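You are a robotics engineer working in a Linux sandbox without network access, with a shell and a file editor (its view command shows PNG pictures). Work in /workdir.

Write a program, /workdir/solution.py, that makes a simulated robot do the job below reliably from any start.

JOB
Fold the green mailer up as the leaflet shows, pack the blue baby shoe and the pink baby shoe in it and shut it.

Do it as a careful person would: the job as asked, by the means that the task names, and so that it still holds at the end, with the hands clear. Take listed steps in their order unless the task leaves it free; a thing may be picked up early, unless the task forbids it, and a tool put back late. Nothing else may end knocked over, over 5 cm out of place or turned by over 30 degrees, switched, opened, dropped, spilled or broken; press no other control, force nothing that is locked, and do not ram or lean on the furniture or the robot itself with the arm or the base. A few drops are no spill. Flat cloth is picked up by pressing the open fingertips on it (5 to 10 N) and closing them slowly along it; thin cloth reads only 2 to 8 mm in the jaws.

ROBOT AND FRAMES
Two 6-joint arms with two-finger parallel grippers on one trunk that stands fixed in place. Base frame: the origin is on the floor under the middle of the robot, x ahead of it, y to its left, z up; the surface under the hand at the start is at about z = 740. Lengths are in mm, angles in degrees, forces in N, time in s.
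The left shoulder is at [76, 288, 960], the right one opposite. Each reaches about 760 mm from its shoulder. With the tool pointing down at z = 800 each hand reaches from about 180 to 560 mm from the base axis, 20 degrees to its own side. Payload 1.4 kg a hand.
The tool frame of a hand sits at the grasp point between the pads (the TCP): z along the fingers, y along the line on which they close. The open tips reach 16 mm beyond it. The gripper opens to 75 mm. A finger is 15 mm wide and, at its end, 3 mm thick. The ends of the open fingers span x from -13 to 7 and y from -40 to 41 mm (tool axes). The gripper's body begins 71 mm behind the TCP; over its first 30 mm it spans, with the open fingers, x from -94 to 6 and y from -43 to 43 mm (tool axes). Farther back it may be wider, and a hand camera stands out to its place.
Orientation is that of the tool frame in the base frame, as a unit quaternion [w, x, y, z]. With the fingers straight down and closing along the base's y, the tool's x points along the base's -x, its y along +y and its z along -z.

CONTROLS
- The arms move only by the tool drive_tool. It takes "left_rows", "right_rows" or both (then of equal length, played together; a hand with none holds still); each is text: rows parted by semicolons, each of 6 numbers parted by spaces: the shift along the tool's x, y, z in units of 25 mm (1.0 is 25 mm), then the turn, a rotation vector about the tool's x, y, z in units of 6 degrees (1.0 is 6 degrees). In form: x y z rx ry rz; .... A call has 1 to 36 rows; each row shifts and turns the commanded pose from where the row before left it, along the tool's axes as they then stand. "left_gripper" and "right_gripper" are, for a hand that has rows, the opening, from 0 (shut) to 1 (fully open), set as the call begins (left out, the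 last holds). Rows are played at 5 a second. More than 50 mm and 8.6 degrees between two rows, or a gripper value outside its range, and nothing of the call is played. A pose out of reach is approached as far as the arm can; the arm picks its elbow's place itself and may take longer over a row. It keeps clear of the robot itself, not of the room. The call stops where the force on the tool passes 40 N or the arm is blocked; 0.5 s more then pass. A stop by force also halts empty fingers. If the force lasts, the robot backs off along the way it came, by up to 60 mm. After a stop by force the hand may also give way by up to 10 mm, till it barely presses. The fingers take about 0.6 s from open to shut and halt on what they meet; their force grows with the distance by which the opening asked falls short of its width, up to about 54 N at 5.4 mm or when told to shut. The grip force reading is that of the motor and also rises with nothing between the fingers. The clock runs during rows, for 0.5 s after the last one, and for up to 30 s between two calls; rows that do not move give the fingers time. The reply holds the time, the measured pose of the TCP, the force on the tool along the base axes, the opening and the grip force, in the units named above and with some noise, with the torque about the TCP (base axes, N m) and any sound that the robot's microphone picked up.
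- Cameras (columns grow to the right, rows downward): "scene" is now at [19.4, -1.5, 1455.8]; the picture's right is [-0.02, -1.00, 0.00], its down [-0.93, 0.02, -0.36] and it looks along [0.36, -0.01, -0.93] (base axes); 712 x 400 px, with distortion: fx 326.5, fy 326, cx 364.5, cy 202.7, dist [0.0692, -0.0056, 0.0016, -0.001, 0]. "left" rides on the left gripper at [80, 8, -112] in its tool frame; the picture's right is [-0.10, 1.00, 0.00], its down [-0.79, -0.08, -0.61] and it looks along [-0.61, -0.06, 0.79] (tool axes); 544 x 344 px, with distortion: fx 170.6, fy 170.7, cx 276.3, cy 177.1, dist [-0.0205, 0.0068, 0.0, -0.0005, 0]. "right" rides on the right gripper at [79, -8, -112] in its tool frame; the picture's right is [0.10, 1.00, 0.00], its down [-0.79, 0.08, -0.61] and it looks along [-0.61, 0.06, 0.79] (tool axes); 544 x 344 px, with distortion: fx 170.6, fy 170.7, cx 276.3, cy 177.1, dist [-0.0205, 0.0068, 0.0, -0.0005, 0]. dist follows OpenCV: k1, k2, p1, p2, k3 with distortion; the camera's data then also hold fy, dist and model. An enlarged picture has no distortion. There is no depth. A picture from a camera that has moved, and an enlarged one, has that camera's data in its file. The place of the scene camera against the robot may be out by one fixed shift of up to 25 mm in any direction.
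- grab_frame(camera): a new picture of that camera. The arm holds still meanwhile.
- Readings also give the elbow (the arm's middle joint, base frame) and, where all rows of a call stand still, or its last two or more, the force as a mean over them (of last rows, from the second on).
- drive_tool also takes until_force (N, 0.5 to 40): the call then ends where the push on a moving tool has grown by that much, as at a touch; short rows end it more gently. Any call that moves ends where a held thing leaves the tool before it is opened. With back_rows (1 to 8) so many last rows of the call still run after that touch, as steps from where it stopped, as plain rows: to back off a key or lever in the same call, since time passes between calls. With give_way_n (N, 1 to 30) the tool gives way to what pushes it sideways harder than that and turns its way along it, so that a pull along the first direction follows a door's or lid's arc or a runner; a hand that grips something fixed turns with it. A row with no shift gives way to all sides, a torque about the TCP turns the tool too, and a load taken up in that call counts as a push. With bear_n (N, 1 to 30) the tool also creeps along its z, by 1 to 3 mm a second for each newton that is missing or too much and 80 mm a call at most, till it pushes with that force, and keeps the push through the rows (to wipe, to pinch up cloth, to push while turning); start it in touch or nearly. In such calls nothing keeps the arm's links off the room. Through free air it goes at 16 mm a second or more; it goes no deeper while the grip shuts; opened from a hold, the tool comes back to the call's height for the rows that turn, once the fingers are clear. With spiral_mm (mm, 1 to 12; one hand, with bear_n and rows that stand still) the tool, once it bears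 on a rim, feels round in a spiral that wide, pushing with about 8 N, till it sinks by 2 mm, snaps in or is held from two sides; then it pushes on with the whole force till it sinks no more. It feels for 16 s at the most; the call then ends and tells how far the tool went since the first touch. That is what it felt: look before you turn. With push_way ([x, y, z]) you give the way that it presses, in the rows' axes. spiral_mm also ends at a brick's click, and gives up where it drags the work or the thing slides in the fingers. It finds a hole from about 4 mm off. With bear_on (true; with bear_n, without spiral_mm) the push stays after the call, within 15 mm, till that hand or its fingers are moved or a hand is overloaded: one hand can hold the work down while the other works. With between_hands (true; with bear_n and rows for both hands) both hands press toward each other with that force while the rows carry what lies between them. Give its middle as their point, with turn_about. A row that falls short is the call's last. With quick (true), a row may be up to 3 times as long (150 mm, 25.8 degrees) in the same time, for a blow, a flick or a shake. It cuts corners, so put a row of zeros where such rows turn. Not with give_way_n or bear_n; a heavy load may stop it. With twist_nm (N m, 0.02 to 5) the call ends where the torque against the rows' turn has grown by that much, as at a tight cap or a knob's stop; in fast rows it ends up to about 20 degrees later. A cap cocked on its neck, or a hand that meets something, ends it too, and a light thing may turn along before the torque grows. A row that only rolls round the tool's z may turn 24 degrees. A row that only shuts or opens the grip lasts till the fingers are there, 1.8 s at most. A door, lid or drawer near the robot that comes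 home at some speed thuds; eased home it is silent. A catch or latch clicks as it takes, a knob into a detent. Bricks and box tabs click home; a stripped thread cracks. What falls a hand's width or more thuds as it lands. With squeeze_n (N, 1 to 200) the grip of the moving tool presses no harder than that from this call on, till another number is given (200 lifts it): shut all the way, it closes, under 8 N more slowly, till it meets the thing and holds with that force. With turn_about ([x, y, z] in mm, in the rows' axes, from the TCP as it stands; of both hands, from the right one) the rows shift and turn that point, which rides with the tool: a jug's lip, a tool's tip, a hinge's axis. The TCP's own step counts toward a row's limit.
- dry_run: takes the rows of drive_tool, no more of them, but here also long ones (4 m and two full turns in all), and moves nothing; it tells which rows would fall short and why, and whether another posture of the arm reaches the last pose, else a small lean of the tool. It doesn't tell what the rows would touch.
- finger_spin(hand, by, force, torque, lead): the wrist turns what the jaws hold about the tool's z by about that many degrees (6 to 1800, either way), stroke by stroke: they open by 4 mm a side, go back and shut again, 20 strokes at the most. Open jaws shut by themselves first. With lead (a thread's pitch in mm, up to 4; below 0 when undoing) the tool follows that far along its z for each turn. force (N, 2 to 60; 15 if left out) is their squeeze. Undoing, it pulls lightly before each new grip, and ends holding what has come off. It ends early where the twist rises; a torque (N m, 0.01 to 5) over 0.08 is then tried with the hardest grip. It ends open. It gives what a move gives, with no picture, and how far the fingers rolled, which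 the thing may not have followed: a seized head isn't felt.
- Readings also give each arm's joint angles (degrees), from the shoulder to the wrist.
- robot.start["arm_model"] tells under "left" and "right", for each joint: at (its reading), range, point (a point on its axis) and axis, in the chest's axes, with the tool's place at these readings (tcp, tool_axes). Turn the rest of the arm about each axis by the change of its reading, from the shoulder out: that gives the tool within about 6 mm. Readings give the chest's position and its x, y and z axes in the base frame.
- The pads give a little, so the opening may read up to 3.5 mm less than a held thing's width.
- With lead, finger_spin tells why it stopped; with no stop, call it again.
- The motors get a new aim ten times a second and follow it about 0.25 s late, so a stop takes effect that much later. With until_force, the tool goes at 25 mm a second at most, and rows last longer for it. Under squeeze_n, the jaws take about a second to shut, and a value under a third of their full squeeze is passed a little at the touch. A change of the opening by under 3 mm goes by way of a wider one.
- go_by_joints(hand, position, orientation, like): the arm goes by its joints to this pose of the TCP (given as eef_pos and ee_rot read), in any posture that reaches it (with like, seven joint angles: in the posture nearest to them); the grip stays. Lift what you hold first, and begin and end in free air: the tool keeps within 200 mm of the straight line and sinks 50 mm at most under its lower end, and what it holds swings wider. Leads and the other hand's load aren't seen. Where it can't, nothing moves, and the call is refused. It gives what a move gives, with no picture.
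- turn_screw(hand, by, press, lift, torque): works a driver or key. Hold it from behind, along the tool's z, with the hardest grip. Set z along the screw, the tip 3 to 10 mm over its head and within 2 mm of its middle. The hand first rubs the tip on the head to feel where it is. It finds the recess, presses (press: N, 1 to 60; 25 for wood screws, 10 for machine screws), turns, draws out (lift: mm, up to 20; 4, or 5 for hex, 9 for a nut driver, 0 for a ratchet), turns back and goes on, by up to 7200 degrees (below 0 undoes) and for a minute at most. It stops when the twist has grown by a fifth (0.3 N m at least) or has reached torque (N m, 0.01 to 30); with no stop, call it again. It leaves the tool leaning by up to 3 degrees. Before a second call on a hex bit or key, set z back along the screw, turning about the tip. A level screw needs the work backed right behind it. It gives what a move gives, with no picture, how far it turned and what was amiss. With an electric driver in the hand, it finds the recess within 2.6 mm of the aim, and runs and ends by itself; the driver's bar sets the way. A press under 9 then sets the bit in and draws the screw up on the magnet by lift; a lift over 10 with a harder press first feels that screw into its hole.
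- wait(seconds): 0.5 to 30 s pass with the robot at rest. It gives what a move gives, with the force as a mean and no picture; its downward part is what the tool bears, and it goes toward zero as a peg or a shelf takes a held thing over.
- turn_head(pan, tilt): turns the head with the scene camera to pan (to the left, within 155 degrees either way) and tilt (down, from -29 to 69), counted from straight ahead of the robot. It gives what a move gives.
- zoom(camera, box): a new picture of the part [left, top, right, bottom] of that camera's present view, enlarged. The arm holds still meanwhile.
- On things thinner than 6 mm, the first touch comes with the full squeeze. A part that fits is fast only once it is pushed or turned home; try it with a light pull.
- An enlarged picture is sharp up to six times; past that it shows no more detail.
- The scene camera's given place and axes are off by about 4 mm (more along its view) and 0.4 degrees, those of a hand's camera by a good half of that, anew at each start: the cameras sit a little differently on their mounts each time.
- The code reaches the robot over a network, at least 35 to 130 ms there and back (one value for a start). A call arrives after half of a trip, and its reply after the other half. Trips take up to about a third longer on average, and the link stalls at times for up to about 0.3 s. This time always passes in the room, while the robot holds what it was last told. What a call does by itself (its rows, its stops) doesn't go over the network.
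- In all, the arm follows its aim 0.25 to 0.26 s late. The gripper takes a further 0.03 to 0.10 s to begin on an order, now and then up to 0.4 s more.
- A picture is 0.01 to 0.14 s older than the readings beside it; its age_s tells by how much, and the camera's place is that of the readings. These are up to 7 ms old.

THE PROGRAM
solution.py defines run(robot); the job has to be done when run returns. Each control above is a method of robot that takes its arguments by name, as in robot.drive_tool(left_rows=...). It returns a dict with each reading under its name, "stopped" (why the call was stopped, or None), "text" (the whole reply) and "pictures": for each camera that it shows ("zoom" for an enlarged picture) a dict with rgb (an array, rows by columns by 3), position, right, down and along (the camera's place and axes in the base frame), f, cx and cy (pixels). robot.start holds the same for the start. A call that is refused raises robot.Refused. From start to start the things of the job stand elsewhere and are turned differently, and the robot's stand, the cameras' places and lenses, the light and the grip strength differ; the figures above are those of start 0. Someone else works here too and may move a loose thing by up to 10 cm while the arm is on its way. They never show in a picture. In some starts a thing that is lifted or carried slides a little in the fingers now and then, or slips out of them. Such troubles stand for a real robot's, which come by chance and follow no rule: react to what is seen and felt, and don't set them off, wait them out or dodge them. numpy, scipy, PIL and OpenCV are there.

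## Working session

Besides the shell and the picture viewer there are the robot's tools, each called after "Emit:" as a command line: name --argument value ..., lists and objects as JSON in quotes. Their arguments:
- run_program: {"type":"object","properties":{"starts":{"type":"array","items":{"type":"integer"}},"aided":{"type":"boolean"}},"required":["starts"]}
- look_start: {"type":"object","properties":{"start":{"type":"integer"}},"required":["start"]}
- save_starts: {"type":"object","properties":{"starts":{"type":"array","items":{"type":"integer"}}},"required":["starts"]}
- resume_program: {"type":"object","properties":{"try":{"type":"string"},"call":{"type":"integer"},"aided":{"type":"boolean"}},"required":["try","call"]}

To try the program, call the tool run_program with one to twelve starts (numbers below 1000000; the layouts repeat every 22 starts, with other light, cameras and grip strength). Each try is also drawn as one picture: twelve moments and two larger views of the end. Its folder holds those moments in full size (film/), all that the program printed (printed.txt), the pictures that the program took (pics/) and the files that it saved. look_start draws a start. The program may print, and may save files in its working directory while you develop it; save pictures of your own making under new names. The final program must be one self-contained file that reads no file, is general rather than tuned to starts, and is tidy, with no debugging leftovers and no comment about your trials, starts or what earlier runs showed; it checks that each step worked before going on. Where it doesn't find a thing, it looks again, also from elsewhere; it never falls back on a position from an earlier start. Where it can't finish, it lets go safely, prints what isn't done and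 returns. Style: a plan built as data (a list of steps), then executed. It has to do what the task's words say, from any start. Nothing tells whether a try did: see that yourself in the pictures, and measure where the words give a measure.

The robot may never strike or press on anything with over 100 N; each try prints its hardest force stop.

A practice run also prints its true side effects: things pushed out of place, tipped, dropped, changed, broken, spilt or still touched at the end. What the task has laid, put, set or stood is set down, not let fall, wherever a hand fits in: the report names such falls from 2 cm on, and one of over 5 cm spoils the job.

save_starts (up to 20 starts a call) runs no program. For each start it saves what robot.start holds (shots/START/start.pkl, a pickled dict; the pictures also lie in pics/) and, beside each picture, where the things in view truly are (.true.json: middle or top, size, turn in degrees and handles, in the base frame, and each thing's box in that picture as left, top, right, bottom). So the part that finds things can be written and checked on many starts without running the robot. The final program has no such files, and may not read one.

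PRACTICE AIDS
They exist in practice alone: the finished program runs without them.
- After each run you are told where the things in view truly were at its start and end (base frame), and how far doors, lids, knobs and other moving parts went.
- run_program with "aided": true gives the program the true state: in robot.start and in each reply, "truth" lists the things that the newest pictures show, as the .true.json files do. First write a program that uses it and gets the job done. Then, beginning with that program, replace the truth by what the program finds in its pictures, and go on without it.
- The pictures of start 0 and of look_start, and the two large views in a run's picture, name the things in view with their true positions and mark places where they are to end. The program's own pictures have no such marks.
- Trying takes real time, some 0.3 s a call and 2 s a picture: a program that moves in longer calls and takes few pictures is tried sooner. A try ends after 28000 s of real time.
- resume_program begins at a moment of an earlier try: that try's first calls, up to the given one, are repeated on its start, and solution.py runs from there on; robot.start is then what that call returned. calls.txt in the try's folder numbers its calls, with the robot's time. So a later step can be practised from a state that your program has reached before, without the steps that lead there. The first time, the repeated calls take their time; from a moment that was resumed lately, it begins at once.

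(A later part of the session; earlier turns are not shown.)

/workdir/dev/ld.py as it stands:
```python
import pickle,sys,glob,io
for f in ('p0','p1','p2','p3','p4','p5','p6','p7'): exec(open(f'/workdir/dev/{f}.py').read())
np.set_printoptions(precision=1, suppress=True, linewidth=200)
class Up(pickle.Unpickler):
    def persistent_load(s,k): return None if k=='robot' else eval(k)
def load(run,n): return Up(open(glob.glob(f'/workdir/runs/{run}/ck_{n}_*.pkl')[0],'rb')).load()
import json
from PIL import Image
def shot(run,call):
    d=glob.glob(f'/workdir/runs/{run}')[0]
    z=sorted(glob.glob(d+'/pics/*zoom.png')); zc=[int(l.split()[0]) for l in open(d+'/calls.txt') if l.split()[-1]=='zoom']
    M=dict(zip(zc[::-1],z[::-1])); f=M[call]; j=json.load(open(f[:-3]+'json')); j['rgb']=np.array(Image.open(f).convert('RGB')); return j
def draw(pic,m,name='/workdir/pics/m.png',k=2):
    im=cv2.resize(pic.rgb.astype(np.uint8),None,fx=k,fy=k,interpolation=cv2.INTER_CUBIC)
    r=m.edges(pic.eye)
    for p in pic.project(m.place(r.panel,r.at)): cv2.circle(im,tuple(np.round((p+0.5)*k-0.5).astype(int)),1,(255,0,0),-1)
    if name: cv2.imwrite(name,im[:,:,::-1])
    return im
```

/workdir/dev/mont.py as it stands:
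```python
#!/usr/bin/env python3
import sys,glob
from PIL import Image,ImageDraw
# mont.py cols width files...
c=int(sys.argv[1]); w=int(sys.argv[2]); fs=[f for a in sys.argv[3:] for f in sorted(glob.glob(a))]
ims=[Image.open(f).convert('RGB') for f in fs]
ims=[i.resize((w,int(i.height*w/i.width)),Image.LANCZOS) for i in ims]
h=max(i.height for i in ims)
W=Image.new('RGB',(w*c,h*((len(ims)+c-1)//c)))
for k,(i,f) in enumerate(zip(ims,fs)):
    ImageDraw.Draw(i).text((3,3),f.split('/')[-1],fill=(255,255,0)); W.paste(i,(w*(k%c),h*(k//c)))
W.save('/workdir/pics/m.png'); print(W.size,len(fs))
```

```bash
cd /workdir/dev; cat p0.py p1.py
```

```text
"""Folds the green mailer, packs both baby shoes in it and shuts it."""
import re
from collections import namedtuple
from contextlib import suppress
from copy import copy
from functools import cached_property
from itertools import product

import cv2
import numpy as np
from scipy import ndimage
from scipy.optimize import least_squares, minimize
from scipy.spatial.distance import cdist
from scipy.spatial.transform import Rotation

TABLE_Z = 740.0
U, V, Z = np.eye(3)


class Failed(Exception):
    """A step did not reach its goal."""


class FellShort(Failed):
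    """A step went as planned, but left a crease short of its angle."""


class Slipped(Failed):
    """What the jaws had between them has left them."""

    def __init__(self, row):
        super().__init__("the thing slipped out of the fingers")
        self.row = row


# ---------------------------------------------------------------- geometry

def vec(*values):
    return np.array(values, float)


def unit(v):
    return np.asarray(v, float) / np.linalg.norm(v)


def sin(deg):
    return np.sin(np.radians(deg))


def cos(deg):
    return np.cos(np.radians(deg))


def wrap(deg):
    return (deg + 180) % 360 - 180


def turn(axis, deg):
    x, y, z = unit(axis)
    k = np.array([[0, -z, y], [z, 0, -x], [-y, x, 0]])
    return np.eye(3) + sin(deg) * k + (1 - cos(deg)) * k @ k


def rotvec(matrix):
    return Rotation.from_matrix(matrix).as_rotvec()


def rotmat(vector):
    return Rotation.from_rotvec(vector).as_matrix()


def grip_axes(along, camera):
    """Tool axes with the fingers pointing `along` and the hand's camera on the side `camera`."""
    z = unit(along)
    x = unit(camera - np.dot(camera, z) * z)
    return np.column_stack([x, np.cross(z, x), z])


def tool(lean, toward, camera):
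    """Tool axes: the fingers lean from straight down toward one azimuth, the camera stands toward another."""
    return turn([sin(toward), -cos(toward), 0], lean) @ grip_axes(-Z, vec(cos(camera), sin(camera), 0))


def steps(first, last, pitch):
    return np.linspace(first, last, int(np.ceil(abs(last - first) / pitch)) + 1)


# ---------------------------------------------------------------- the mailer
# Mailer frame: origin under the middle of the base, u to the right, v toward the lid, z up.

CARD = 2.6
Panel = namedtuple("Panel", "parent hinge out outline")


def both_halves(half):
    return half + [(-u, v) for u, v in half[::-1]]


def cut_blank():
    """The panels of the flat blank: each one's parent, a point of its crease, the way out from it and its outline."""
    ear = [(84.2, 67), (139.5, 67), (143.5, 71), (143.5, 118.3), (119, 132), (84.2, 134.3)]
    wing = [(77, 138), (86, 139.5), (97, 144.5), (108, 152), (119, 163), (130, 177), (139.5, 191.5), (139.5, 230),
            (77, 253)]
    panels = {
        "base": (None, (0, 0), V, both_halves([(87.6, -63.7), (87.6, 63.7)])),
        "front": ("base", (0, -63.7), -V, both_halves([(5, -126), (11, -136), (84.2, -136), (84.2, -63.7)])),
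        "back": ("base", (0, 63.7), V, both_halves([(84.2, 63.7), (84.2, 136)])),
        "lid": ("back", (0, 136), V, both_halves([(77, 136), (77, 259)])),
        "tuck": ("lid", (0, 259), V, both_halves([(71.7, 259), (71.7, 303), (70, 311), (66, 318), (59, 323), (50, 325)])),
    }
    for name, side in (("right", 1), ("left", -1)):
        for part, parent, outline in (
                ("front ear", "front", [(u, -v) for u, v in ear[::-1]]),
                ("back ear", "back", ear),
                ("wing", "lid", wing),
                ("outer", "base", [(87.6, -65), (160.6, -65), (160.6, 65), (87.6, 65)]),
                ("top", name + " outer", [(160.6, -61), (166.6, -61), (166.6, 61), (160.6, 61)]),
                ("inner", name + " top", [(166.6, -61), (236.8, -57.5), (236.8, 57.5), (166.6, 61)])):
            panels[f"{name} {part}"] = (parent, (side * outline[0][0], 0), side * U,
                                        [(side * u, v) for u, v in outline[::side]])
    return {name: Panel(parent, vec(*hinge, CARD / 2), out, np.array([(u, v, CARD / 2) for u, v in outline]))
            for name, (parent, hinge, out, outline) in panels.items()}


PANELS = cut_blank()


def draw_blank():
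    """A map of the flat blank, two cells to the mm, that holds the index of the panel in each cell."""
    cells = np.full((1400, 1400), -1, np.int16)
    for index, panel in enumerate(PANELS.values()):
        cv2.fillPoly(cells, [np.round(panel.outline[:, 1::-1] * 2 + 700).astype(np.int32)], index)
    return cells


BLANK = draw_blank()


def panel_at(points):
    cell = np.clip(points[..., :2] * 2 + 700.5, 0, 1399).astype(int)
    return BLANK[cell[..., 0], cell[..., 1]]


Rim = namedtuple("Rim", "panel at along out crease")


def trace_rims(pitch=5):
    """Points on the outlines of all panels, the ways along and out there, and the crease that runs there, if any."""
    found = []
    for index, panel in enumerate(PANELS.values()):
        for a, b in zip(panel.outline, np.roll(panel.outline, -1, 0)):
            count = int(np.linalg.norm(b - a) / pitch)
            found += [(index, a + (b - a) * (k + 0.5) / count, unit(b - a)) for k in range(count)]
    index, at, along = map(np.array, zip(*found))
    out = np.cross(along, Z)
    neighbour = panel_at(at + out)
    return Rim(index, at, along, out, np.where(neighbour < 0, -1, np.maximum(index, neighbour)))


RIMS = trace_rims()


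def carried_by(name):
    """A panel and all those that hang on it."""
    return [name] + [other for child, panel in PANELS.items() if panel.parent == name for other in carried_by(child)]


class Mailer:
    """Where the mailer lies (base frame) and how far each crease is folded."""

    def __init__(self, x, y, yaw, folds=()):
        self.x, self.y, self.yaw = x, y, yaw
        self.origin, self.axes = vec(x, y, TABLE_Z), turn(Z, yaw)
        self.folds = {**dict.fromkeys(PANELS, 0.0), **dict(folds)}

    def changed(self, shift=(0, 0, 0), folds=()):
        return Mailer(self.x + shift[0], self.y + shift[1], self.yaw + shift[2], {**self.folds, **dict(folds)})

    @cached_property
    def placements(self):
        """For each panel, the turn and shift that take it from the flat blank to the base frame."""
        placed = {None: (self.axes, self.origin)}
        for name, panel in PANELS.items():
            rot, shift = placed[panel.parent]
            fold = turn(vec(panel.out[1], -panel.out[0], 0), self.folds[name])
            placed[name] = rot @ fold, shift + rot @ (panel.hinge - fold @ panel.hinge)
        del placed[None]
        return placed

    @cached_property
    def stacked(self):
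        return [np.array(column) for column in zip(*self.placements.values())]

    def place(self, panel, points):
        """Takes points of the flat blank, each on the panel with the given index, to the base frame."""
        rots, shifts = self.stacked
        return np.einsum("nij,nj->ni", rots[panel], points) + shifts[panel]

    def hits(self, eye, points):
        """For each point, how far along the line from the eye to it the first panel lies (1 is at the point)."""
        rots, shifts = self.stacked
        starts, rays = (eye - shifts)[:, None] @ rots, (points - eye) @ rots
        shares = (CARD / 2 - starts[..., 2]) / (rays[..., 2] + 1e-9)
        hit = panel_at(starts + shares[..., None] * rays) == np.arange(len(PANELS))[:, None]
        return np.where(hit & (shares > 0), shares, np.inf).min(0)

    def edges(self, eye):
        """The cuts and the sharp creases that show from the eye, on the card's faces toward it."""
        rots, shifts = self.stacked
        facing = np.sign(((eye - shifts) * rots[:, :, 2]).sum(1) - CARD / 2)
        rim = select(RIMS, np.abs([*self.folds.values(), 90])[RIMS.crease] > 25)
        rim = rim._replace(at=rim.at + facing[rim.panel, None] * CARD / 2 * Z)
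        return select(rim, self.hits(eye, self.place(rim.panel, rim.at)) > 0.995)

    def outline(self, eye, names=PANELS):
        """The edges of the named panels that stand out against the table."""
        rim = self.edges(eye)
        beyond = [self.hits(eye, self.place(rim.panel, rim.at + gap * rim.out)) for gap in (2.5, 7)]
        return select(rim, np.isinf(beyond).all(0) & np.isin(list(PANELS), list(names))[rim.panel])


def select(columns, which):
    return type(columns)(*(column[which] for column in columns))
```

```bash
cd /workdir/dev; cat tr.sh lk.py pic.py; ./tr.sh 090_start52 662 684 r 200; ls ../runs/090_start52/pics | tail -40 | tr '\n' ' '
```

```text
#!/bin/bash
# tr.sh RUN from to l|r
k=2; [ $4 = r ] && k=3
awk -v a=$2 -v b=$3 '$1>=a && $1<=b' /workdir/runs/$1/trace.txt | sed -E 's/ q\[[^]]*\]/@/g' | awk -F'|' -v k=$k '{split($k,p,"@"); split($3,q,"@"); print $1 p[1] q[2]}' | tr -s ' ' | cut -c1-${5:-150}
exec(open('/workdir/dev/ld.py').read())
def look(run,n):
    sh,wood,m,doubts,true,res,t=pickle.load(open(f'/workdir/runs/{run}/look_{n}.pkl','rb'))
    return Picture(sh,wood),Mailer(*m),doubts,true,res
def sheet(ims,cols,w=520):
    ims=[cv2.resize(i,(w,int(w*i.shape[0]/i.shape[1])),interpolation=cv2.INTER_AREA) for i in ims]; h=max(i.shape[0] for i in ims)
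    ims=[np.pad(i,((0,h-i.shape[0]),(0,0),(0,0))) for i in ims]; ims+=[0*ims[0]]*(-len(ims)%cols)
    cv2.imwrite('/workdir/pics/m.png',np.vstack([np.hstack(ims[k:k+cols]) for k in range(0,len(ims),cols)])[:,:,::-1])
if __name__=='__main__' and sys.argv[0].endswith('lk.py'):
    ims=[]
    for a in sys.argv[2:]:
        run,n=a.split(':'); pic,m,d,true,res=look(run,n); r=measure(pic,m,d); ims.append(draw(pic,r,None))
        print(a,{k:(round(m.folds[k]),round(r.folds[k]),round(true.get(k,999))) for k in ['back',*d]})
    sheet(ims,int(sys.argv[1]))
#!/usr/bin/env python3
# pic.py RUN cols width call... : montage of the pictures taken at those calls
import sys,glob,subprocess
d=glob.glob(f'/workdir/runs/{sys.argv[1]}')[0]
calls=[int(l.split()[0]) for l in open(d+'/calls.txt') if l.split()[-1] in('zoom','grab_frame')]
fs=sorted(glob.glob(d+'/pics/*.png')); fs=[f for f in fs if not f.split('/')[-1].startswith('000')]
z=[f for f in fs if 'zoom' in f]; zc=[int(l.split()[0]) for l in open(d+'/calls.txt') if l.split()[-1]=='zoom']
M=dict(zip(zc[::-1],z[::-1]))
if __name__=='__main__': subprocess.run(['python3','/workdir/dev/mont.py',*sys.argv[2:4],*[M[min(M,key=lambda k:abs(k-int(c)))] for c in sys.argv[4:]]])
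662 1292.9 withdraw r [244.1 -45.6 125. ] e[-1.3 -2.5 1.6] F[-0.2 2.1 0.1] w0 
663 1293.7 withdraw r [244.1 -45.6 125. ] e[-1.2 -1.3 0. ] F[0.1 3. -0.3] w0 
664 1296.8 take_hold>back_up r [244.1 -45.6 125. ] e[-1. -1.6 -0.1] F[0.7 3.2 -0.5] w0 
665 1298.1 take_hold>back_up r [244.1 -45.6 125. ] e[-1.1 -1.6 -0.1] F[-0.5 2.8 0.2] w0 
667 1303.7 shut_lid r [0. 61.6 240. ] e[-5.7 0.6 2.6] F[2.7 -2.6 -1.5] w48 
669 1304.7 shut_lid>settle r [0. 61.6 240. ] e[3.2 -2.2 -6.5] F[-3.9 2.9 1. ] w48 
670 1305.7 shut_lid>settle r [0. 61.6 240. ] e[-1.5 1.2 5.9] F[3. -3.6 -2.1] w48 
671 1309.0 shut_lid r [-0. 22.5 198.6] e[4.7 -1. -4.4] F[-1.9 2.7 2. ] w48 
673 1311.7 shut_lid r [-0. -15.2 176. ] e[1.1 9. 4.8] F[-1.9 2.8 1.5] w48 
675 1313.6 shut_lid r [-0. -29.9 157.5] e[1.6 4. 4.8] F[3.5 -1.7 1.2] w48 
677 1315.2 shut_lid r [-0. -36.4 139.5] e[2.3 4.9 9.5] F[3.2 -5.1 13.7] w48 
679 1316.9 shut_lid r [-0. -38.7 121.8] e[0.5 -12.2 -8.7] F[-0.1 -1.6 3. ] w48 
681 1324.8 shut_lid r [120. -40. 270.] e[-38.8 32. -11. ] F[-2.7 1.2 1.9] w48 
682 1326.7 shut_lid r [120. -40. 270.] e[-1.7 3.2 0.8] F[-2.5 1.1 2.2] w48 
684 1331.0 withdraw r [241.6 -46.8 125. ] e[2.9 -2. 0.7] F[0. -1.1 0.3] w48 
663_zoom.json 663_zoom.png 665_zoom.json 665_zoom.png 668_zoom.json 668_zoom.png 682_zoom.json 682_zoom.png 686_zoom.json 686_zoom.png 691_zoom.json 691_zoom.png 703_zoom.json 703_zoom.png 708_zoom.json 708_zoom.png 713_zoom.json 713_zoom.png 722_zoom.json 722_zoom.png 727_zoom.json 727_zoom.png 729_zoom.json 729_zoom.png 733_zoom.json 733_zoom.png 735_zoom.json 735_zoom.png 737_zoom.json 737_zoom.png 739_zoom.json 739_zoom.png 741_zoom.json 741_zoom.png 744_zoom.json 744_zoom.png 757_zoom.json 757_zoom.png 764_zoom.json 764_zoom.png 
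```

```bash
cd /workdir/dev; cat p2.py
```

```text
# ---------------------------------------------------------------- arms

JOINTS = [0, 1, 3, 4, 5, 6]
JOINT_STIFFNESS = vec(200, 200, 200, 28, 13, 8)  # N m per radian

FULL_OPENING = 75.0
SHUT_TIP = vec(-1, 0, 16)

# A point of a path: where the working point of the hand is, the tool's axes and the force that it bears with.
Way = namedtuple("Way", "at axes force", defaults=(None, np.zeros(3)))


class Chain:
    """The kinematics of one arm, in the base frame."""

    def __init__(self, model, chest):
        self.zero = np.array(model["at"], float)[JOINTS]
        self.limits = np.array(model["range"], float)[JOINTS]
        self.points = np.array(model["point"], float)[JOINTS] + chest
        self.axes = np.array(model["axis"], float)[JOINTS]
        self.axes /= np.linalg.norm(self.axes, axis=1)[:, None]
        self.tcp = np.array(model["tcp"], float) + chest
        self.tool = Rotation.from_matrix(np.array(model["tool_axes"], float).T).as_matrix()

    def amended(self, errors):
        """The chain with these errors: six joint offsets, the foot's shift and tilt, and the two long links' lengths."""
        chain, tilt = copy(self), rotmat(np.radians([*errors[9:11], 0]))
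        points = np.vstack([self.points, self.tcp])
        for joint, more in zip((2, 3), errors[11:13]):
            points[joint:] += more * unit(self.points[joint] - self.points[joint - 1])
        points = (points - points[0]) @ tilt.T + points[0] + errors[6:9]
        chain.zero, chain.points, chain.tcp = self.zero - errors[:6], points[:6], points[6]
        chain.axes, chain.tool = self.axes @ tilt.T, tilt @ self.tool
        return chain

    def forward(self, q):
        rot, shift, points, axes = np.eye(3), np.zeros(3), [], []
        for angle, axis, point in zip(q - self.zero, self.axes, self.points):
            points.append(rot @ point + shift)
            axes.append(rot @ axis)
            step = turn(axis, angle)
            shift = shift + rot @ (point - step @ point)
            rot = rot @ step
        return rot @ self.tcp + shift, rot @ self.tool, np.array(points), np.array(axes)

    def inverse(self, at, axes, q):
        """The joint angles of a pose, and how many degrees they stay inside their limits."""
        for _ in range(40):
            tcp, rot, points, joint_axes = self.forward(q)
            miss = np.r_[at - tcp, 150 * rotvec(axes @ rot.T)]
            if np.abs(miss).max() < 0.05:
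                break
            jac = np.r_[np.cross(joint_axes, tcp - points).T, 150 * joint_axes.T]
            change = np.degrees(np.linalg.solve(jac.T @ jac + 25 * np.eye(6), jac.T @ miss))
            q = q + change * min(1, 20 / np.abs(change).max())
            q[2] = max(q[2], -10)
        if np.abs(miss).max() > 1:
            return q, -99.0
        return q, min((q - self.limits[:, 0]).min(), (self.limits[:, 1] - q).min())


class Arm:
    """One arm. Its paths are given in its own view of the mailer frame, where u counts toward its own side."""
    load = None
    squeezing = False

    def __init__(self, start, name):
        self.name, self.side = name, 1 if name == "right" else -1
        self.mirror = np.diag([self.side, 1, 1.0])
        self.tool_mirror = np.diag([1, self.side, 1.0])
        self.chain = self.true_chain = Chain(start["arm_model"][name], vec(*start["chest position"]))
        self.errors = np.zeros(19)  # those of the chain, then the shift and turn of the camera on its mount
        self.tip = SHUT_TIP
        self.read(start)
        self.start_over()

    def read(self, reply):
        w, x, y, z = reply[self.name + "_ee_rot"]
        self.reading = vec(*reply[self.name + "_eef_pos"]), Rotation.from_quat([x, y, z, w]).as_matrix()
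        self.angles = self.chain.inverse(*self.reading, vec(*reply[self.name + "_joint angles"])[JOINTS])[0]
        self.force = vec(*reply[self.name + "_wrist_force"])
        self.opening = float(reply[self.name + "_gripper_width"])

    def start_over(self):
        """Takes the measured pose for the commanded one."""
        self.told, self.told_angles, self.bias = self.reading, self.angles, np.zeros(3)
        self.aim = Way(*self.actual())

    def actual(self):
        tcp, axes = self.true_chain.forward(self.angles)[:2]
        return tcp + axes @ self.tip, axes

    def allow_for(self, errors):
        self.errors, self.true_chain = errors, self.chain.amended(errors)
        tcp, axes = self.true_chain.forward(self.told_angles)[:2]
        self.aim = Way(tcp + axes @ self.tip, axes)

    def offset(self, at):
        """How far from a point the hand is found when its readings put it there."""
        return self.true_chain.forward(self.chain.inverse(at, tool(0, 0, 180), self.chain.zero)[0])[0] - at

    def margin(self, at, axes):
        """How many degrees the joints stay inside their limits with the shut fingertips at a pose."""
        return self.true_chain.inverse(at - axes @ SHUT_TIP, axes, self.chain.zero)[1]

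    def lag(self):
        return self.aim.at - self.actual()[0]

    def make_up_lag(self, share):
        self.bias = np.clip(self.bias + share * self.lag(), -15, 15)

    def work_with(self, tip):
        """Makes another point of the hand the one that paths move."""
        tip = self.tool_mirror @ tip
        self.aim = self.aim._replace(at=self.aim.at + self.aim.axes @ (tip - self.tip))
        self.tip = tip

    def posture(self, at, axes):
        """The joint angles for a pose. Where the arm would be at full stretch, the tool leans to spare it that."""
        pivot = unit(np.cross(axes[:, 2], at - self.true_chain.points[1]))
        for lean in range(0, 25, 2):
            leaned = turn(pivot, lean) @ axes
            q, margin = self.true_chain.inverse(at - leaned @ self.tip, leaned, self.told_angles)
            if margin >= 0 and q[2] > 18:
                return q
        raise Failed(f"the {self.name} hand cannot reach {np.round(at)}")

    def row_to(self, way):
        """The row that takes the hand to a way point (base frame), allowing for the arm's errors and its give."""
        at = way.at + self.bias
        q = self.posture(at, way.axes)
        _, _, points, axes = self.true_chain.forward(q)
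        torques = np.cross(axes, at - points) @ way.force / 1000
        goal, goal_axes = self.chain.forward(q + np.degrees(torques / JOINT_STIFFNESS))[:2]
        at, axes = self.told
        self.told, self.told_angles = (goal, goal_axes), q
        return np.r_[axes.T @ (goal - at) / 25, np.degrees(rotvec(axes.T @ goal_axes)) / 6]


def tip_corner(arm):
    """How far the fingertip's lowest corner lies under its middle."""
    return np.abs(arm.aim.axes[2]) @ [6, 3, 0]


class Hands:
    """Moves the two arms along paths given in the mailer frame."""

    def __init__(self, robot):
        self.robot = robot
        self.left, self.right = Arm(robot.start, "left"), Arm(robot.start, "right")
        self.both = self.left, self.right
        self.frame = Mailer(390, 0, -90)
        self.heard = ""

    def other(self, arm):
        return self.left if arm is self.right else self.right

    def to_base(self, arm, way, axes, frame=None):
        way, frame = way if isinstance(way, Way) else Way(way), frame or self.frame
        rot = frame.axes @ arm.mirror
        axes = axes if way.axes is None else rot @ way.axes @ arm.tool_mirror
        return Way(frame.origin + rot @ np.asarray(way.at, float), axes, rot @ np.asarray(way.force, float))

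    def own(self, arm, point):
        return arm.mirror @ self.frame.axes.T @ (point - self.frame.origin)

    def where(self, arm):
        return self.own(arm, arm.actual()[0])

    def aimed(self, arm):
        return self.own(arm, arm.aim.at)

    def felt(self, arm):
        return arm.mirror @ self.frame.axes.T @ arm.force

    def move(self, arm, *path, opening=None, **how):
        self.move_together({arm: path}, {} if opening is None else {arm: opening}, **how)

    def move_together(self, paths, openings=None, **how):
        aims = {}
        for arm, path in paths.items():
            aims[arm] = [arm.aim]
            for way in path:
                aims[arm].append(self.to_base(arm, way, aims[arm][-1].axes))
        self.follow(aims, openings, **how)

    def follow(self, aims, openings=None, pace=30, rest=0, **extra):
        """Plays way points (base frame) at so many mm a row, all arms in step, then `rest` still rows."""
        ways = {arm: [] for arm in aims}
        for k in range(1, max(map(len, aims.values()))):
            legs = {arm: (aim[min(k, len(aim)) - 1], aim[min(k, len(aim) - 1)]) for arm, aim in aims.items()}
            count = 1 + int(max(max(np.linalg.norm(b.at - a.at) / pace, np.linalg.norm(b.force - a.force) / 3,
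                                    np.degrees(np.linalg.norm(rotvec(a.axes.T @ b.axes))) / 7) for a, b in legs.values()))
            for arm, (a, b) in legs.items():
                swing = rotvec(a.axes.T @ b.axes)
                ways[arm] += [Way(a.at + t * (b.at - a.at), a.axes @ rotmat(t * swing), a.force + t * (b.force - a.force))
                              for t in np.arange(1, count + 1) / count]
        before = {arm: (arm.told, arm.told_angles) for arm in aims}
        try:
            rows = {arm: [arm.row_to(way) for way in ways[arm]] + [np.zeros(6)] * rest for arm in aims}
        except Failed:
            for arm in aims:
                arm.told, arm.told_angles = before[arm]
            raise
        for arm in aims:
            arm.aim = aims[arm][-1]
        extra.update({arm.name + "_gripper": width / FULL_OPENING for arm, width in (openings or {}).items()})
        for k in range(0, max(map(len, rows.values())), 36):
            biases = {arm: arm.bias for arm in aims}
            try:
                self.drive({arm: part[k:k + 36] for arm, part in rows.items()}, extra)
            except Slipped as slip:
                if any(arm.load for arm in aims):
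                    raise
                left = {arm: ways[arm][min(k + slip.row, len(ways[arm])) - 1:] for arm in aims}
                for arm in aims:
                    arm.bias = biases[arm]
                return self.follow({arm: [arm.aim._replace(force=left[arm][0].force)] + left[arm] for arm in aims},
                                   None, pace + 0.1, rest, **extra)

    def drive(self, rows, extra):
        texts = {arm.name + "_rows": ";".join(" ".join(f"{x:.4f}" for x in row) for row in part)
                 for arm, part in rows.items()}
        reply = self.robot.drive_tool(**texts, **extra)
        self.take(reply)
        short = [line for line in reply["text"].splitlines() if "out of reach" in line]
        if reply["stopped"] or short:
            for arm in rows:
                arm.start_over()
            why = reply["stopped"] or short[0]
            if "left the tool" in why:
                row = re.search(r"row (\d+)", why)
                raise Slipped(int(row[1]) if row else 36)
            raise Failed(f"a move was cut short ({why})")

    def grip(self, arm, opening, rows=5, newtons=200):
        arm.squeezing = newtons < 200
        self.follow({arm: [arm.aim] * 2}, {arm: opening}, rest=rows - 1, squeeze_n=newtons)

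    def wait(self, seconds):
        self.take(self.robot.wait(seconds=seconds))

    def take(self, reply):
        for arm in self.both:
            arm.read(reply)
        self.heard += "".join(line for line in reply["text"].splitlines() if "sound" in line or "heard" in line)

    def renew(self, arm):
        """Gives the arm its pose outright, since rows count from a commanded pose that stops and loads can shift."""
        at, axes = arm.told
        with suppress(self.robot.Refused):
            self.take(self.robot.go_by_joints(hand=arm.name, position=at.tolist(), like=np.insert(arm.angles, 2, 0).tolist(),
                                              orientation=np.roll(Rotation.from_matrix(axes).as_quat(), 1).tolist()))

    def settle(self, *arms, within=0.8, tries=3):
        """Works off what the joints' friction leaves between the aim and the hand."""
        for _ in range(tries):
            if max(np.abs(arm.lag()).max() for arm in arms) < within:
                break
            for arm in arms:
                arm.make_up_lag(0.9)
            self.follow({arm: [arm.aim] * 2 for arm in arms}, rest=1)

    def travel(self, arm, *path, **how):
        """A move through free air, which needs none of the last pose's corrections."""
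        arm.bias = np.zeros(3)
        self.move(arm, *path, **how)

    def touch(self, arm, at):
        """Sets the hand down near a point; returns the height at which it just touches, or 0 beyond the table."""
        at = at + tip_corner(arm) * Z
        self.move(arm, at + 8 * Z, pace=15, rest=2)
        self.settle(arm, within=1.2, tries=2)
        for height in (2, -2, -6, -10, -14):
            self.move(arm, at + height * Z, pace=4, rest=2)
            if arm.force[2] > 3.5:
                return self.where(arm)[2] + (arm.force[2] - 2) / 7.5
        return 0

    def press(self, points, newtons, brace=(0, 0, 0)):
        """Bears down with shut fingertips on a point for each arm, and sideways with the force `brace`."""
        points = {arm: at + tip_corner(arm) * Z for arm, at in points.items()}
        self.move_together({arm: [at - Z] for arm, at in points.items()}, pace=3, rest=1)
        asked = dict.fromkeys(points, 0)
        for _ in range(4):
            for arm in points:
                asked[arm] += min(0.6 * (newtons - arm.force[2]), 10)
            self.move_together({arm: [Way(at - Z, None, brace - asked[arm] * Z)] for arm, at in points.items()},
                               pace=3, rest=1)
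            if min(arm.force[2] for arm in points) > 0.85 * newtons:
                return
```

```bash
cd /workdir/dev; python3 pic.py 090_start52 3 520 672 674 676 678 680 683; sed -n 1,186p p6.py
```

```text
(1560, 580) 6


# ---------------------------------------------------------------- the work
# Paths are given as for the right hand; the left hand does them mirrored.

def ray(out, deg):
    return cos(deg) * out + sin(deg) * Z


def leaning(outward, toward_robot):
    """Tool axes of a hand that leans to its own side and toward the robot, its jaws closing along u."""
    return turn(V, outward) @ turn(U, toward_robot) @ tool(0, 180, -90)


def forking(toward_robot):
    """Tool axes of a hand that leans toward the robot, its jaws closing in the plane in which the lid swings."""
    return turn(U, toward_robot) @ turn(V, 21) @ tool(0, 90, 0)


def finger(axes, opening, side):
    """The tip of the open finger that stands on a given side."""
    return SHUT_TIP + (opening / 2 + 1) * np.sign(axes[:, 1] @ side) * V


def astride(angle, opening=FULL_OPENING):
    """The pose in which the inner of the open fingers holds a side's inner part at an angle over its upright wall."""
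    axes = leaning(np.interp(angle, (180, 207), (16, 0)), 38)
    pushing = vec(85, 22, 74) + np.interp(angle, (100, 180, 230), (53, 58, 55)) * ray(U, angle)
    pushing += np.interp(angle, (180, 230), (4, 2)) * ray(U, angle - 90)
    return Way(pushing + opening / 2 * axes[:, 1] * np.sign(axes[0, 1]), axes)


def on_panel(panel, u, v, off, folds):
    """The point that lies `off` before the inner face of a panel at its point u, v."""
    rot, shift = Mailer(0, 0, 0, folds).placements[panel]
    return rot @ vec(u, v, CARD / 2 + off) + shift - TABLE_Z * Z


BESIDE = Way(vec(230, -20, 125), tool(35, 180, -90))
BESIDE_WING = Way(vec(195, 30, 125), tool(55, 165, -35))
BLANK_VIEWS = [Way(vec(*at), axes) for at, axes in (
    ((120, 0, 150), tool(0, 0, -90)), ((150, -20, 130), tool(35, 180, -90)), ((140, -30, 130), tool(58, 165, -100)),
    ((50, 70, 150), tool(22, 110, -90)), ((90, -10, 140), leaning(10, 33)), ((60, 0, 170), tool(15, 150, -150)),
    ((120, -80, 170), tool(6, -90, -50)), ((120, 0, 150), tool(10, 90, 0)), ((90, -10, 180), forking(40)))]

Pin = namedtuple("Pin", "at axes newtons brace above")
ON_FAR_SIDE = Pin((-110, 0, 0), tool(40, 180, -90), 24, (-2, 0, 0), 60)
ON_LID = Pin((0, 185, 0), tool(38, 125, -80), 24, (-2, 0, 0), 90)
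ON_BASE_REAR = Pin((-48, 50, 0), tool(45, 190, -60), 27, (0, -6, 0), 70)
ON_BASE = Pin((50, -20, 0), tool(38, 160, -20), 20, (0, 0, 0), 60)
ON_NEAR_SIDE = Pin((148, 0, 0), tool(32, 180, -90), 26, (0, 0, 0), 60)
ON_RIDGE = Pin((83, -50, 73), tool(52, 180, -90), 10, (0, 0, 0), 45)
IN_BOX = Pin((14, -12, 0), leaning(15, 22), 18, (0, 0, 0), 115)

Flap = namedtuple("Flap", "edge out length axes top push pace")
INNER_EDGE = Flap(vec(236.8, 0, 0), U, 73, tool(9, 180, -90), 60, 8, 8)
WING_EDGE = Flap(vec(139.5, 203, 0), U, 62.5, turn(V, 7) @ turn(Z, -8) @ tool(26, 90, -90), 55, 8, 8)
FRONT_EDGE = Flap(vec(62, -136, 0), -V, 72.3, tool(7, 90, 0), 70, 15, 15)

# ahead: how many degrees before the ear the swing begins; lead: the way in to that point; each row of swing: the ear's angle,
# how far from its crease and how high it is pushed, the angle that its wall gives way to, and the stance of the tool.
Ear = namedtuple("Ear", "wall out ahead lead swing")
BACK_EAR = Ear("back", V, 33, vec((59, 32, 46), (30, 16, 23)),
               vec((0, 36, 16, 87, 55, 155, -115), (50, 36, 16, 87, 55, 172, -98), (95, 36, 16, 86, 55, 148, -114),
                   (125, 36, 16, 75, 55, 136, -126), (150, 36, 16, 68, 55, 114, -112)))
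FRONT_EAR = Ear("front", -V, 5, vec((65, 0, 45), (37, -27, 10), (0, -27, 0)),
                vec((-10, 44, 15, 87, 55, 190, -85), (45, 44, 15, 87, 55, 178, -92), (90, 43, 15, 87, 55, 160, -106),
                    (125, 43, 14, 85, 55, 158, -110), (150, 43, 14, 83, 55, 168, -110)))

SHOE_GRIP_HEIGHT = 18
# For each shoe's place in the box: the pose of the hand above it and the one in it.
SLOTS = [[Way(vec(0, v, z), turn(V, 8) @ turn(U, toward_robot) @ tool(0, 0, 0)) for v, z, toward_robot in slot]
         for slot in (((5, 110, 13), (22, 38, 12)), ((-23, 110, 5), (-23, 38, -3)))]


class Job:
    """What the robot knows, and the things that it can do."""

    def __init__(self, robot):
        self.robot = robot
        self.hands, self.eyes = Hands(robot), Eyes(robot)
        self.holds = {}  # how each hand holds the mailer, if it does
        self.shoes, self.packed, self.filled = {}, set(), 0
        self.mailer = self.room = self.route = None
        self.place = Mailer(*HOME, -90)  # where the mailer is folded

    def look(self, doubts=None):
        self.mailer = self.hands.frame = measure(self.eyes.mailer_view(self.mailer), self.mailer, doubts or {})

    # ------------------------------------------------------------ coming and going

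    def park(self, *arms):
        aims = {}
        for arm in arms or self.hands.both:
            if arm in self.holds:
                self.withdraw(arm)
            arm.work_with(SHUT_TIP)
            arm.bias = np.zeros(3)
            rest = Way(vec(270, -440 * arm.side, TABLE_Z + 210), tool(0, 0, 180))
            rise = max(TABLE_Z + 160 - arm.aim.at[2], 0) * (Z + 0.5 * (rest.at - arm.aim.at) * [1, 1, 0] / 250)
            aims[arm] = [arm.aim, Way(arm.aim.at + rise, arm.aim.axes), rest]
        self.hands.follow(aims, pace=40)
        for arm in aims:
            self.hands.renew(arm)

    def let_go(self, arm):
        """Lets go, and returns the point above the walls that the hand can draw out to."""
        hands = self.hands
        self.holds.pop(arm, None)
        if arm.aim.force.any():
            hands.move(arm, hands.aimed(arm) + 2 * Z)
        arm.work_with(SHUT_TIP)
        at = hands.aimed(arm)
        back = Z if arm.squeezing else hands.own(arm, arm.aim.at - arm.aim.axes[:, 2]) - at
        if arm.squeezing:
            hands.grip(arm, min(arm.opening + 22, FULL_OPENING))
        return at + np.clip((115 - at[2]) / max(back[2], 0.1), 0, 150) * back

    def withdraw(self, arm):
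        """Takes a hand to wait beside the mailer."""
        hands = self.hands
        out, beside = hands.to_base(arm, self.let_go(arm), arm.aim.axes), hands.to_base(arm, BESIDE, None, self.place)
        if np.linalg.norm(out.at - beside.at) > 15:
            arm.bias = np.zeros(3)
            hands.follow({arm: [arm.aim, out, beside]})
            hands.renew(arm)

    def take_hold(self, arm, hold):
        if hold is None or hold is NEAR_SIDE and self.mailer.folds[f"{arm.name} outer"] > 12:
            self.withdraw(arm)
        elif self.holds.get(arm) is not hold:
            self.withdraw(arm)
            self.holds[arm] = hold
            hold[0](self, arm, *hold[1:])
            self.look()

    def clear_hands(self):
        """Sets down what a hand carries, lets go of the mailer and parks both arms."""
        for arm in sorted(self.hands.both, key=self.holds.__contains__):
            with suppress(Failed):
                if arm.load and arm.opening > 20:
                    at = self.hands.aimed(arm)
                    self.hands.move(arm, vec(*at[:2], 115), vec(max(at[0], 200), at[1], 115))
                    self.set_down(arm, TABLE_Z)
            arm.load = None
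            with suppress(Failed):
                self.hands.travel(arm, self.let_go(arm))
            with suppress(Failed):
                self.park(arm)

    def recover(self, doubts):
        self.clear_hands()
        with suppress(Failed):
            if doubts or self.mailer and any(self.mailer.folds.values()):
                self.look(doubts)
            else:
                self.mailer = self.eyes.find_blank()

    def pin(self, arm, pin):
        """Pins the card to the table with the shut fingertips, braced against a push that is to come."""
        at = vec(*pin.at)
        self.hands.travel(arm, Way(at + pin.above * Z, pin.axes), at + 16 * Z, opening=0)
        self.hands.press({arm: at + CARD * Z}, pin.newtons, vec(*pin.brace))

    def clamp(self, arm):
        """Takes the finished side wall between the fingers."""
        hands, at = self.hands, vec(84.6, -12, 47)
        hands.travel(arm, Way(vec(170, -10, 115), leaning(0, 45)), at + 50 * Z, opening=34)
        hands.settle(arm, within=1.5, tries=2)
        hands.move(arm, at, pace=15, rest=1)
        hands.settle(arm, within=1.5, tries=2)
        hands.grip(arm, 0, 7, newtons=15)
        hands.move(arm, Way(at, None, -8 * Z), rest=1)

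    def back_up(self, arm):
        """Lays the shut fingers behind the back wall, so that the box cannot slide away from the robot."""
        def behind(gap, u=-12):
            return on_panel("back", u, 88, -8.3 - gap, self.mailer.folds)

        steep, flat = (turn(Z, skew) @ turn(U, self.mailer.folds["back"] - 90) @ tool(lean, 180, -90)
                       for skew, lean in ((-4, 52), (2, 62)))
        self.hands.travel(arm, vec(180, 50, 115), Way(behind(26, 110) + 30 * Z, steep), Way(behind(13), flat), opening=0)
        self.hands.settle(arm, within=1.5, tries=2)
        self.hands.move(arm, behind(0), pace=5, rest=1)

    # ------------------------------------------------------------ getting ready
```

View /workdir/pics/m.png

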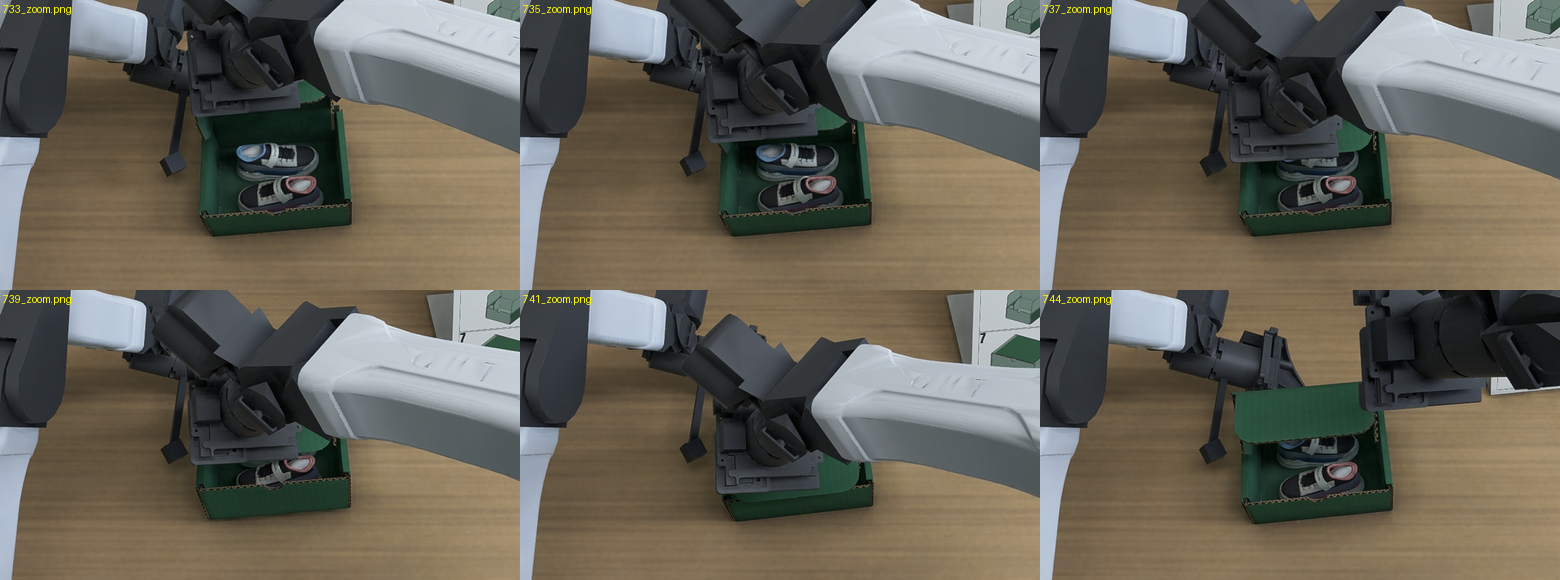

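```bash
cd /workdir/dev; cat ../runs/090_start52/log.txt | head -3 | cut -c1-300; ./tr.sh 090_start52 524 534 l 130; echo; ./tr.sh 090_start52 545 556 r 130;  ./tr.sh 090_start52 545 552 l 130; echo; ./tr.sh 090_start52 641 650 r 130; ./tr.sh 090_start52 641 647 l 130; python3 pic.py 090_start52 2 760 531 551 626 647; cat p7.py
```

```text
    peek held [531 1006s] 380,86,-88 d(-9,7,-0) lid=-1/-8 Lwin=0/147
fold the left wing [536 1014s] 381,86,-89 d(-8,6,-1) lid=-2/-1 Lwin=88/147
    peek held [551 1055s] 382,88,-89 d(-13,4,-3) lid=-2/-8 Rwin=0/133 Rtop=90/75 Rinn=85/104 Lwin=88/87
524 981.0 clamp>settle l [219. -17.3 125. ] e[1.6 -1.8 0.4] F[-1. -1.9 0.5] w44 
525 984.6 clamp>grip l [219. -17.3 125. ] e[1.6 -1.7 0.4] F[0.1 -1.3 0.7] w44 
526 986.0 take_hold>clamp l [219. -17.3 125. ] e[1.6 -1.7 0.3] F[-0.6 -1.3 -0.3] w44 
528 989.9 fold_wing l [112.3 98.3 113.3] e[-0.5 -5. -0.3] F[0.9 2.4 -0.2] w0 
529 995.1 fold_wing l [41.1 60.2 119. ] e[-0.6 -0.8 0.6] F[0.4 -0.5 0.9] w0 
530 1005.7 fold_wing l [41.1 60.2 119. ] e[-0.4 0.7 1. ] F[0.4 -1.9 0.8] w0 
532 1008.5 fold_wing l [92.2 26.7 115.7] e[1. 0.7 -0.1] F[-0.8 -2.2 0.7] w0 
533 1009.7 fold_wing l [150. 10. 125.] e[3. 3.8 -2.2] F[-0.9 -1.5 1.1] w0 
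534 1013.2 withdraw l [220.4 -15.9 125. ] e[-0.3 5.9 -0.2] F[-2. -2.2 -0.6] w0 

545 1033.5 clamp>grip r [239.4 -29.6 125. ] e[0.8 1. -0.5] F[-0.4 -0.9 0.5] w31 
546 1034.9 take_hold>clamp r [239.4 -29.6 125. ] e[0.8 1. -0.5] F[-0.3 -0.8 0.1] w31 
548 1039.0 fold_wing r [112.3 98.1 113.2] e[0.8 -5.4 0.4] F[-0.3 0.1 1.5] w0 
549 1044.2 fold_wing r [41.1 60.2 119. ] e[1.7 2.4 2.3] F[1.7 -4.7 1.4] w0 
550 1054.8 fold_wing r [41.1 60.2 119. ] e[1.9 3.8 1.4] F[1.3 -3.6 0. ] w0 
552 1057.6 fold_wing r [92.2 26.7 115.7] e[1. -0.5 -4. ] F[-1.3 2.9 -1.8] w0 
553 1058.8 fold_wing r [150. 10. 125.] e[-1.1 6.8 0.5] F[-0.7 2.2 -1.9] w0 
554 1062.3 withdraw r [240.7 -29.1 125. ] e[-1.3 2.8 0.8] F[0.1 -1.3 0.3] w0 
555 1063.1 withdraw r [240.7 -29.1 125. ] e[-1. 2.3 1. ] F[-0.5 1.3 0.6] w0 
545 1033.5 clamp>grip l [84.6 -12. 47. ] e[-0.2 0.9 -0.3] F[1.6 -1.2 0.6] w10 
546 1034.9 take_hold>clamp l [84.6 -12. 47. ] e[-0.2 0.1 -1.4] F[0.7 0.2 7.5] w10 
548 1039.0 fold_wing l [83.4 -12.8 47. ] e[0. 0.3 -1.5] F[1.4 -1.7 6.7] w10 
549 1044.2 fold_wing l [83.4 -12.8 47. ] e[1.2 0.4 -1.6] F[0.3 1.1 3.5] w10 
550 1054.8 fold_wing l [83.4 -12.8 47. ] e[1.1 0.6 -1.6] F[0.3 1.1 4.7] w10 
552 1057.6 fold_wing l [83.4 -12.8 47. ] e[1. 0.6 -1.6] F[0.5 0.8 5.3] w10 

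641 1239.8 clamp>grip r [242.3 -48.6 125. ] e[1.5 0.6 -0.3] F[0. -1.3 0.4] w31 
642 1241.2 take_hold>clamp r [242.3 -48.6 125. ] e[1.4 0.7 -0.3] F[-0.9 -2. 0.4] w31 
644 1245.3 fold_wing r [112.3 90.3 115.5] e[0.5 -6.3 2.6] F[0.8 -0.4 1.9] w0 
645 1250.0 fold_wing r [41.1 60.2 119. ] e[0.4 5.8 4.4] F[2.4 -4.1 0.7] w0 
646 1260.5 fold_wing r [41.1 60.2 119. ] e[0.5 6.8 4.1] F[1.2 -2.4 1.1] w0 
648 1263.4 fold_wing r [92.2 34.7 118. ] e[-0.7 1.9 -2.1] F[-1.8 2.4 -1.7] w0 
649 1264.6 fold_wing r [150. 10. 125.] e[-0.9 4.2 -3.1] F[-0.5 1.5 -1.6] w0 
650 1268.0 withdraw r [243. -45.1 125. ] e[-1.5 3. 2.7] F[-0.7 -2.8 0.6] w0 
641 1239.8 clamp>grip l [84.6 -12. 47. ] e[-0.6 -0.5 -0.5] F[1.1 -0. 3.2] w9 
642 1241.2 take_hold>clamp l [84.6 -12. 47. ] e[0.2 -0.9 -1.3] F[0.8 -1.7 11.6] w9 
644 1245.3 fold_wing l [84.3 -12.5 47. ] e[0.3 -0.7 -1.3] F[-0.1 -2.3 9.5] w9 
645 1250.0 fold_wing l [84.3 -12.5 47. ] e[-0.2 -0.7 -1.6] F[1.8 -3.9 9.6] w9 
646 1260.5 fold_wing l [84.3 -12.5 47. ] e[-0.2 -0.3 -1.5] F[1.2 -0.9 8.6] w9 
(1520, 848) 4


# ---------------------------------------------------------------- the plan

# work: what one hand does; hold: how the other hand holds the mailer meanwhile; least and most: the angles that creases
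# have once the step is done; watch: the creases that may move in it, each with the span that it may move in; enough: the
# share of those angles with which the work can go on.
Step = namedtuple("Step", "name hand work hold least watch most enough", defaults=(None, {}, None, {}, 0.9))

WALLS = {"back": (20, 105), "front": (10, 105), "lid": (-10, 25), "left wing": (-25, 100)}
UPRIGHT_LID = {"lid": (-10, 15), "tuck": (-5, 80)}
ANY_LID = {"lid": (-6, 98), "tuck": (30, 100), "left wing": (50, 110), "right wing": (50, 110)}
NEAR_SIDE, CLAMP, BACK_UP = (Job.pin, ON_NEAR_SIDE), (Job.clamp,), (Job.back_up,)
TUCK_STEP = Step("fold the tuck", "right", (Job.fold_tuck,), BACK_UP, {"tuck": 30}, UPRIGHT_LID)


def ears(side):
    return {f"{side} front ear": (-20, 110), f"{side} back ear": (-20, 110)}


def edge_stage(crease, hand, flap, pin, least):
    return [Step(f"lift the edge of the {crease} flap", hand, (Job.pry, flap), (Job.pin, pin), {crease: least}, {crease: (0, 50)})]


def wall_stage(wall, work):
    watch = {**WALLS, f"left {wall} ear": (-20, 5), f"right {wall} ear": (-20, 5)}
    return [Step(f"fold the {wall} wall up", "left", (work,), NEAR_SIDE, {wall: 70}, watch)]


def upright_steps(side, hold, least):
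    return [Step("stand the back wall upright", "left", (Job.right_back,), NEAR_SIDE, {"back": least}, WALLS, enough=0.75),
            Step("stand the front wall upright", side, (Job.right_front,), hold, {"front": least}, WALLS, enough=0.75)]


def ear_stage(side):
    watch = {**WALLS, **ears(side)}
    turns = [Step(f"fold the {side} {ear.wall} ear in", side, (Job.turn_ear, ear), NEAR_SIDE,
                  {f"{side} {ear.wall} ear": 80}, watch) for ear in (BACK_EAR, FRONT_EAR)]
    return [step for work in turns for step in (*upright_steps(side, NEAR_SIDE, 80), work)]


def side_step(side, hold):
    return Step(f"fold the {side} wall over the ears until it clicks", side, (Job.roll_side,), hold,
                {f"{side} outer": 78, f"{side} top": 78}, {**WALLS, f"{side} outer": (0, 100), f"{side} inner": (0, 130)})


def wing_step(side, least):
    return Step(f"fold the {side} wing", side, (Job.fold_wing,), CLAMP, {f"{side} wing": least},
                {**UPRIGHT_LID, f"{side} wing": (-25, 110)})


# Each stage is a list of steps. Steps that are done already are passed over; a stage that fails is begun again.
PLAN = [
    [Step("find the mailer", None, (Job.survey,))],
    [Step("learn the right arm's errors", "right", (Job.calibrate,))],
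    [Step("learn the left arm's errors", "left", (Job.calibrate,))],
    [Step("find the shoes and a place to work", None, (Job.plan_room,)),
     Step("set aside the shoes that are in the way", None, (Job.clear_way,)),
     Step("slide the mailer to that place", None, (Job.slide_blank,))],
] + [[Step("keep the mailer in its place", None, (Job.centre,)), *stage] for stage in (
    edge_stage("right inner", "right", INNER_EDGE, ON_FAR_SIDE, 10),
    edge_stage("left inner", "left", INNER_EDGE, ON_FAR_SIDE, 10),
    edge_stage("left wing", "left", WING_EDGE, ON_LID, 9),
    edge_stage("front", "left", FRONT_EDGE, ON_BASE_REAR, 20),
    [Step("lift the back wall", "left", (Job.lift_back,), (Job.pin, ON_BASE), {"back": 25}, {**WALLS, "back": (0, 70)})],
    wall_stage("back", Job.fold_back),
    wall_stage("front", Job.fold_front),
    ear_stage("left"),
    ear_stage("right"),
    [*upright_steps("left", NEAR_SIDE, 84), side_step("right", (Job.pin, IN_BOX))],
    [Step("lay the left wing back", "left", (Job.lay_wing,), CLAMP, {}, WALLS, {"left wing": 6}),
     side_step("left", CLAMP)],
    [Step("pack the blue shoe", None, (Job.pack, "blue"))],
    [Step("pack the pink shoe", None, (Job.pack, "pink"))],
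    [wing_step("left", 84)],
    [wing_step("right", 84)],
    [TUCK_STEP],
)] + [
    [Step("raise the lid", "right", (Job.raise_lid,), (Job.pin, ON_RIDGE), {}, ANY_LID, {"lid": 16}, 0.6),
     wing_step("left", 65), wing_step("right", 65), TUCK_STEP,
     Step("square the wings", None, (Job.square_wings,)),
     Step("shut the lid with its tuck inside", "right", (Job.shut_lid,), BACK_UP, {"lid": 78}, ANY_LID)],
    [Step("press the lid home", "right", (Job.press_lid,), None, {"lid": 88}, ANY_LID, enough=0.95)],
]
ATTEMPTS = 5


def is_done(job, step, share=1.0):
    folds = job.mailer.folds
    return (all(folds[crease] >= share * least for crease, least in step.least.items())
            and all(folds[crease] * share <= most for crease, most in step.most.items()))


def carry_out(job, step):
    arm = step.hand and getattr(job.hands, step.hand)
    if step.watch:
        job.withdraw(arm)
        job.take_hold(job.hands.other(arm), step.hold)
    step.work[0](job, arm, *step.work[1:])
    if step.watch:
        job.withdraw(arm)
        job.look(step.watch)
    if not is_done(job, step, step.enough):
        raise FellShort("it measures " + ", ".join(f"{crease} {job.mailer.folds[crease]:.0f} degrees"
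                                                   for crease in {**step.least, **step.most}))


def run_stage(job, stage):
    def needless(step):
        return step.watch and is_done(job, step)

    for _ in range(ATTEMPTS):
        try:
            for step in stage:
                if not (needless(step) or needless(stage[-1])):
                    carry_out(job, step)
            return True
        except Failed as trouble:
            print(f"Trouble in the step '{step.name}': {trouble}.")
            if not isinstance(trouble, FellShort):
                job.recover(step.watch)
    return False


def run(robot):
    job = Job(robot)
    for number, stage in enumerate(PLAN):
        if not run_stage(job, stage):
            print("Not done: " + "; ".join(later[-1].name for later in PLAN[number:]) + ".")
            break
    job.clear_hands()
```

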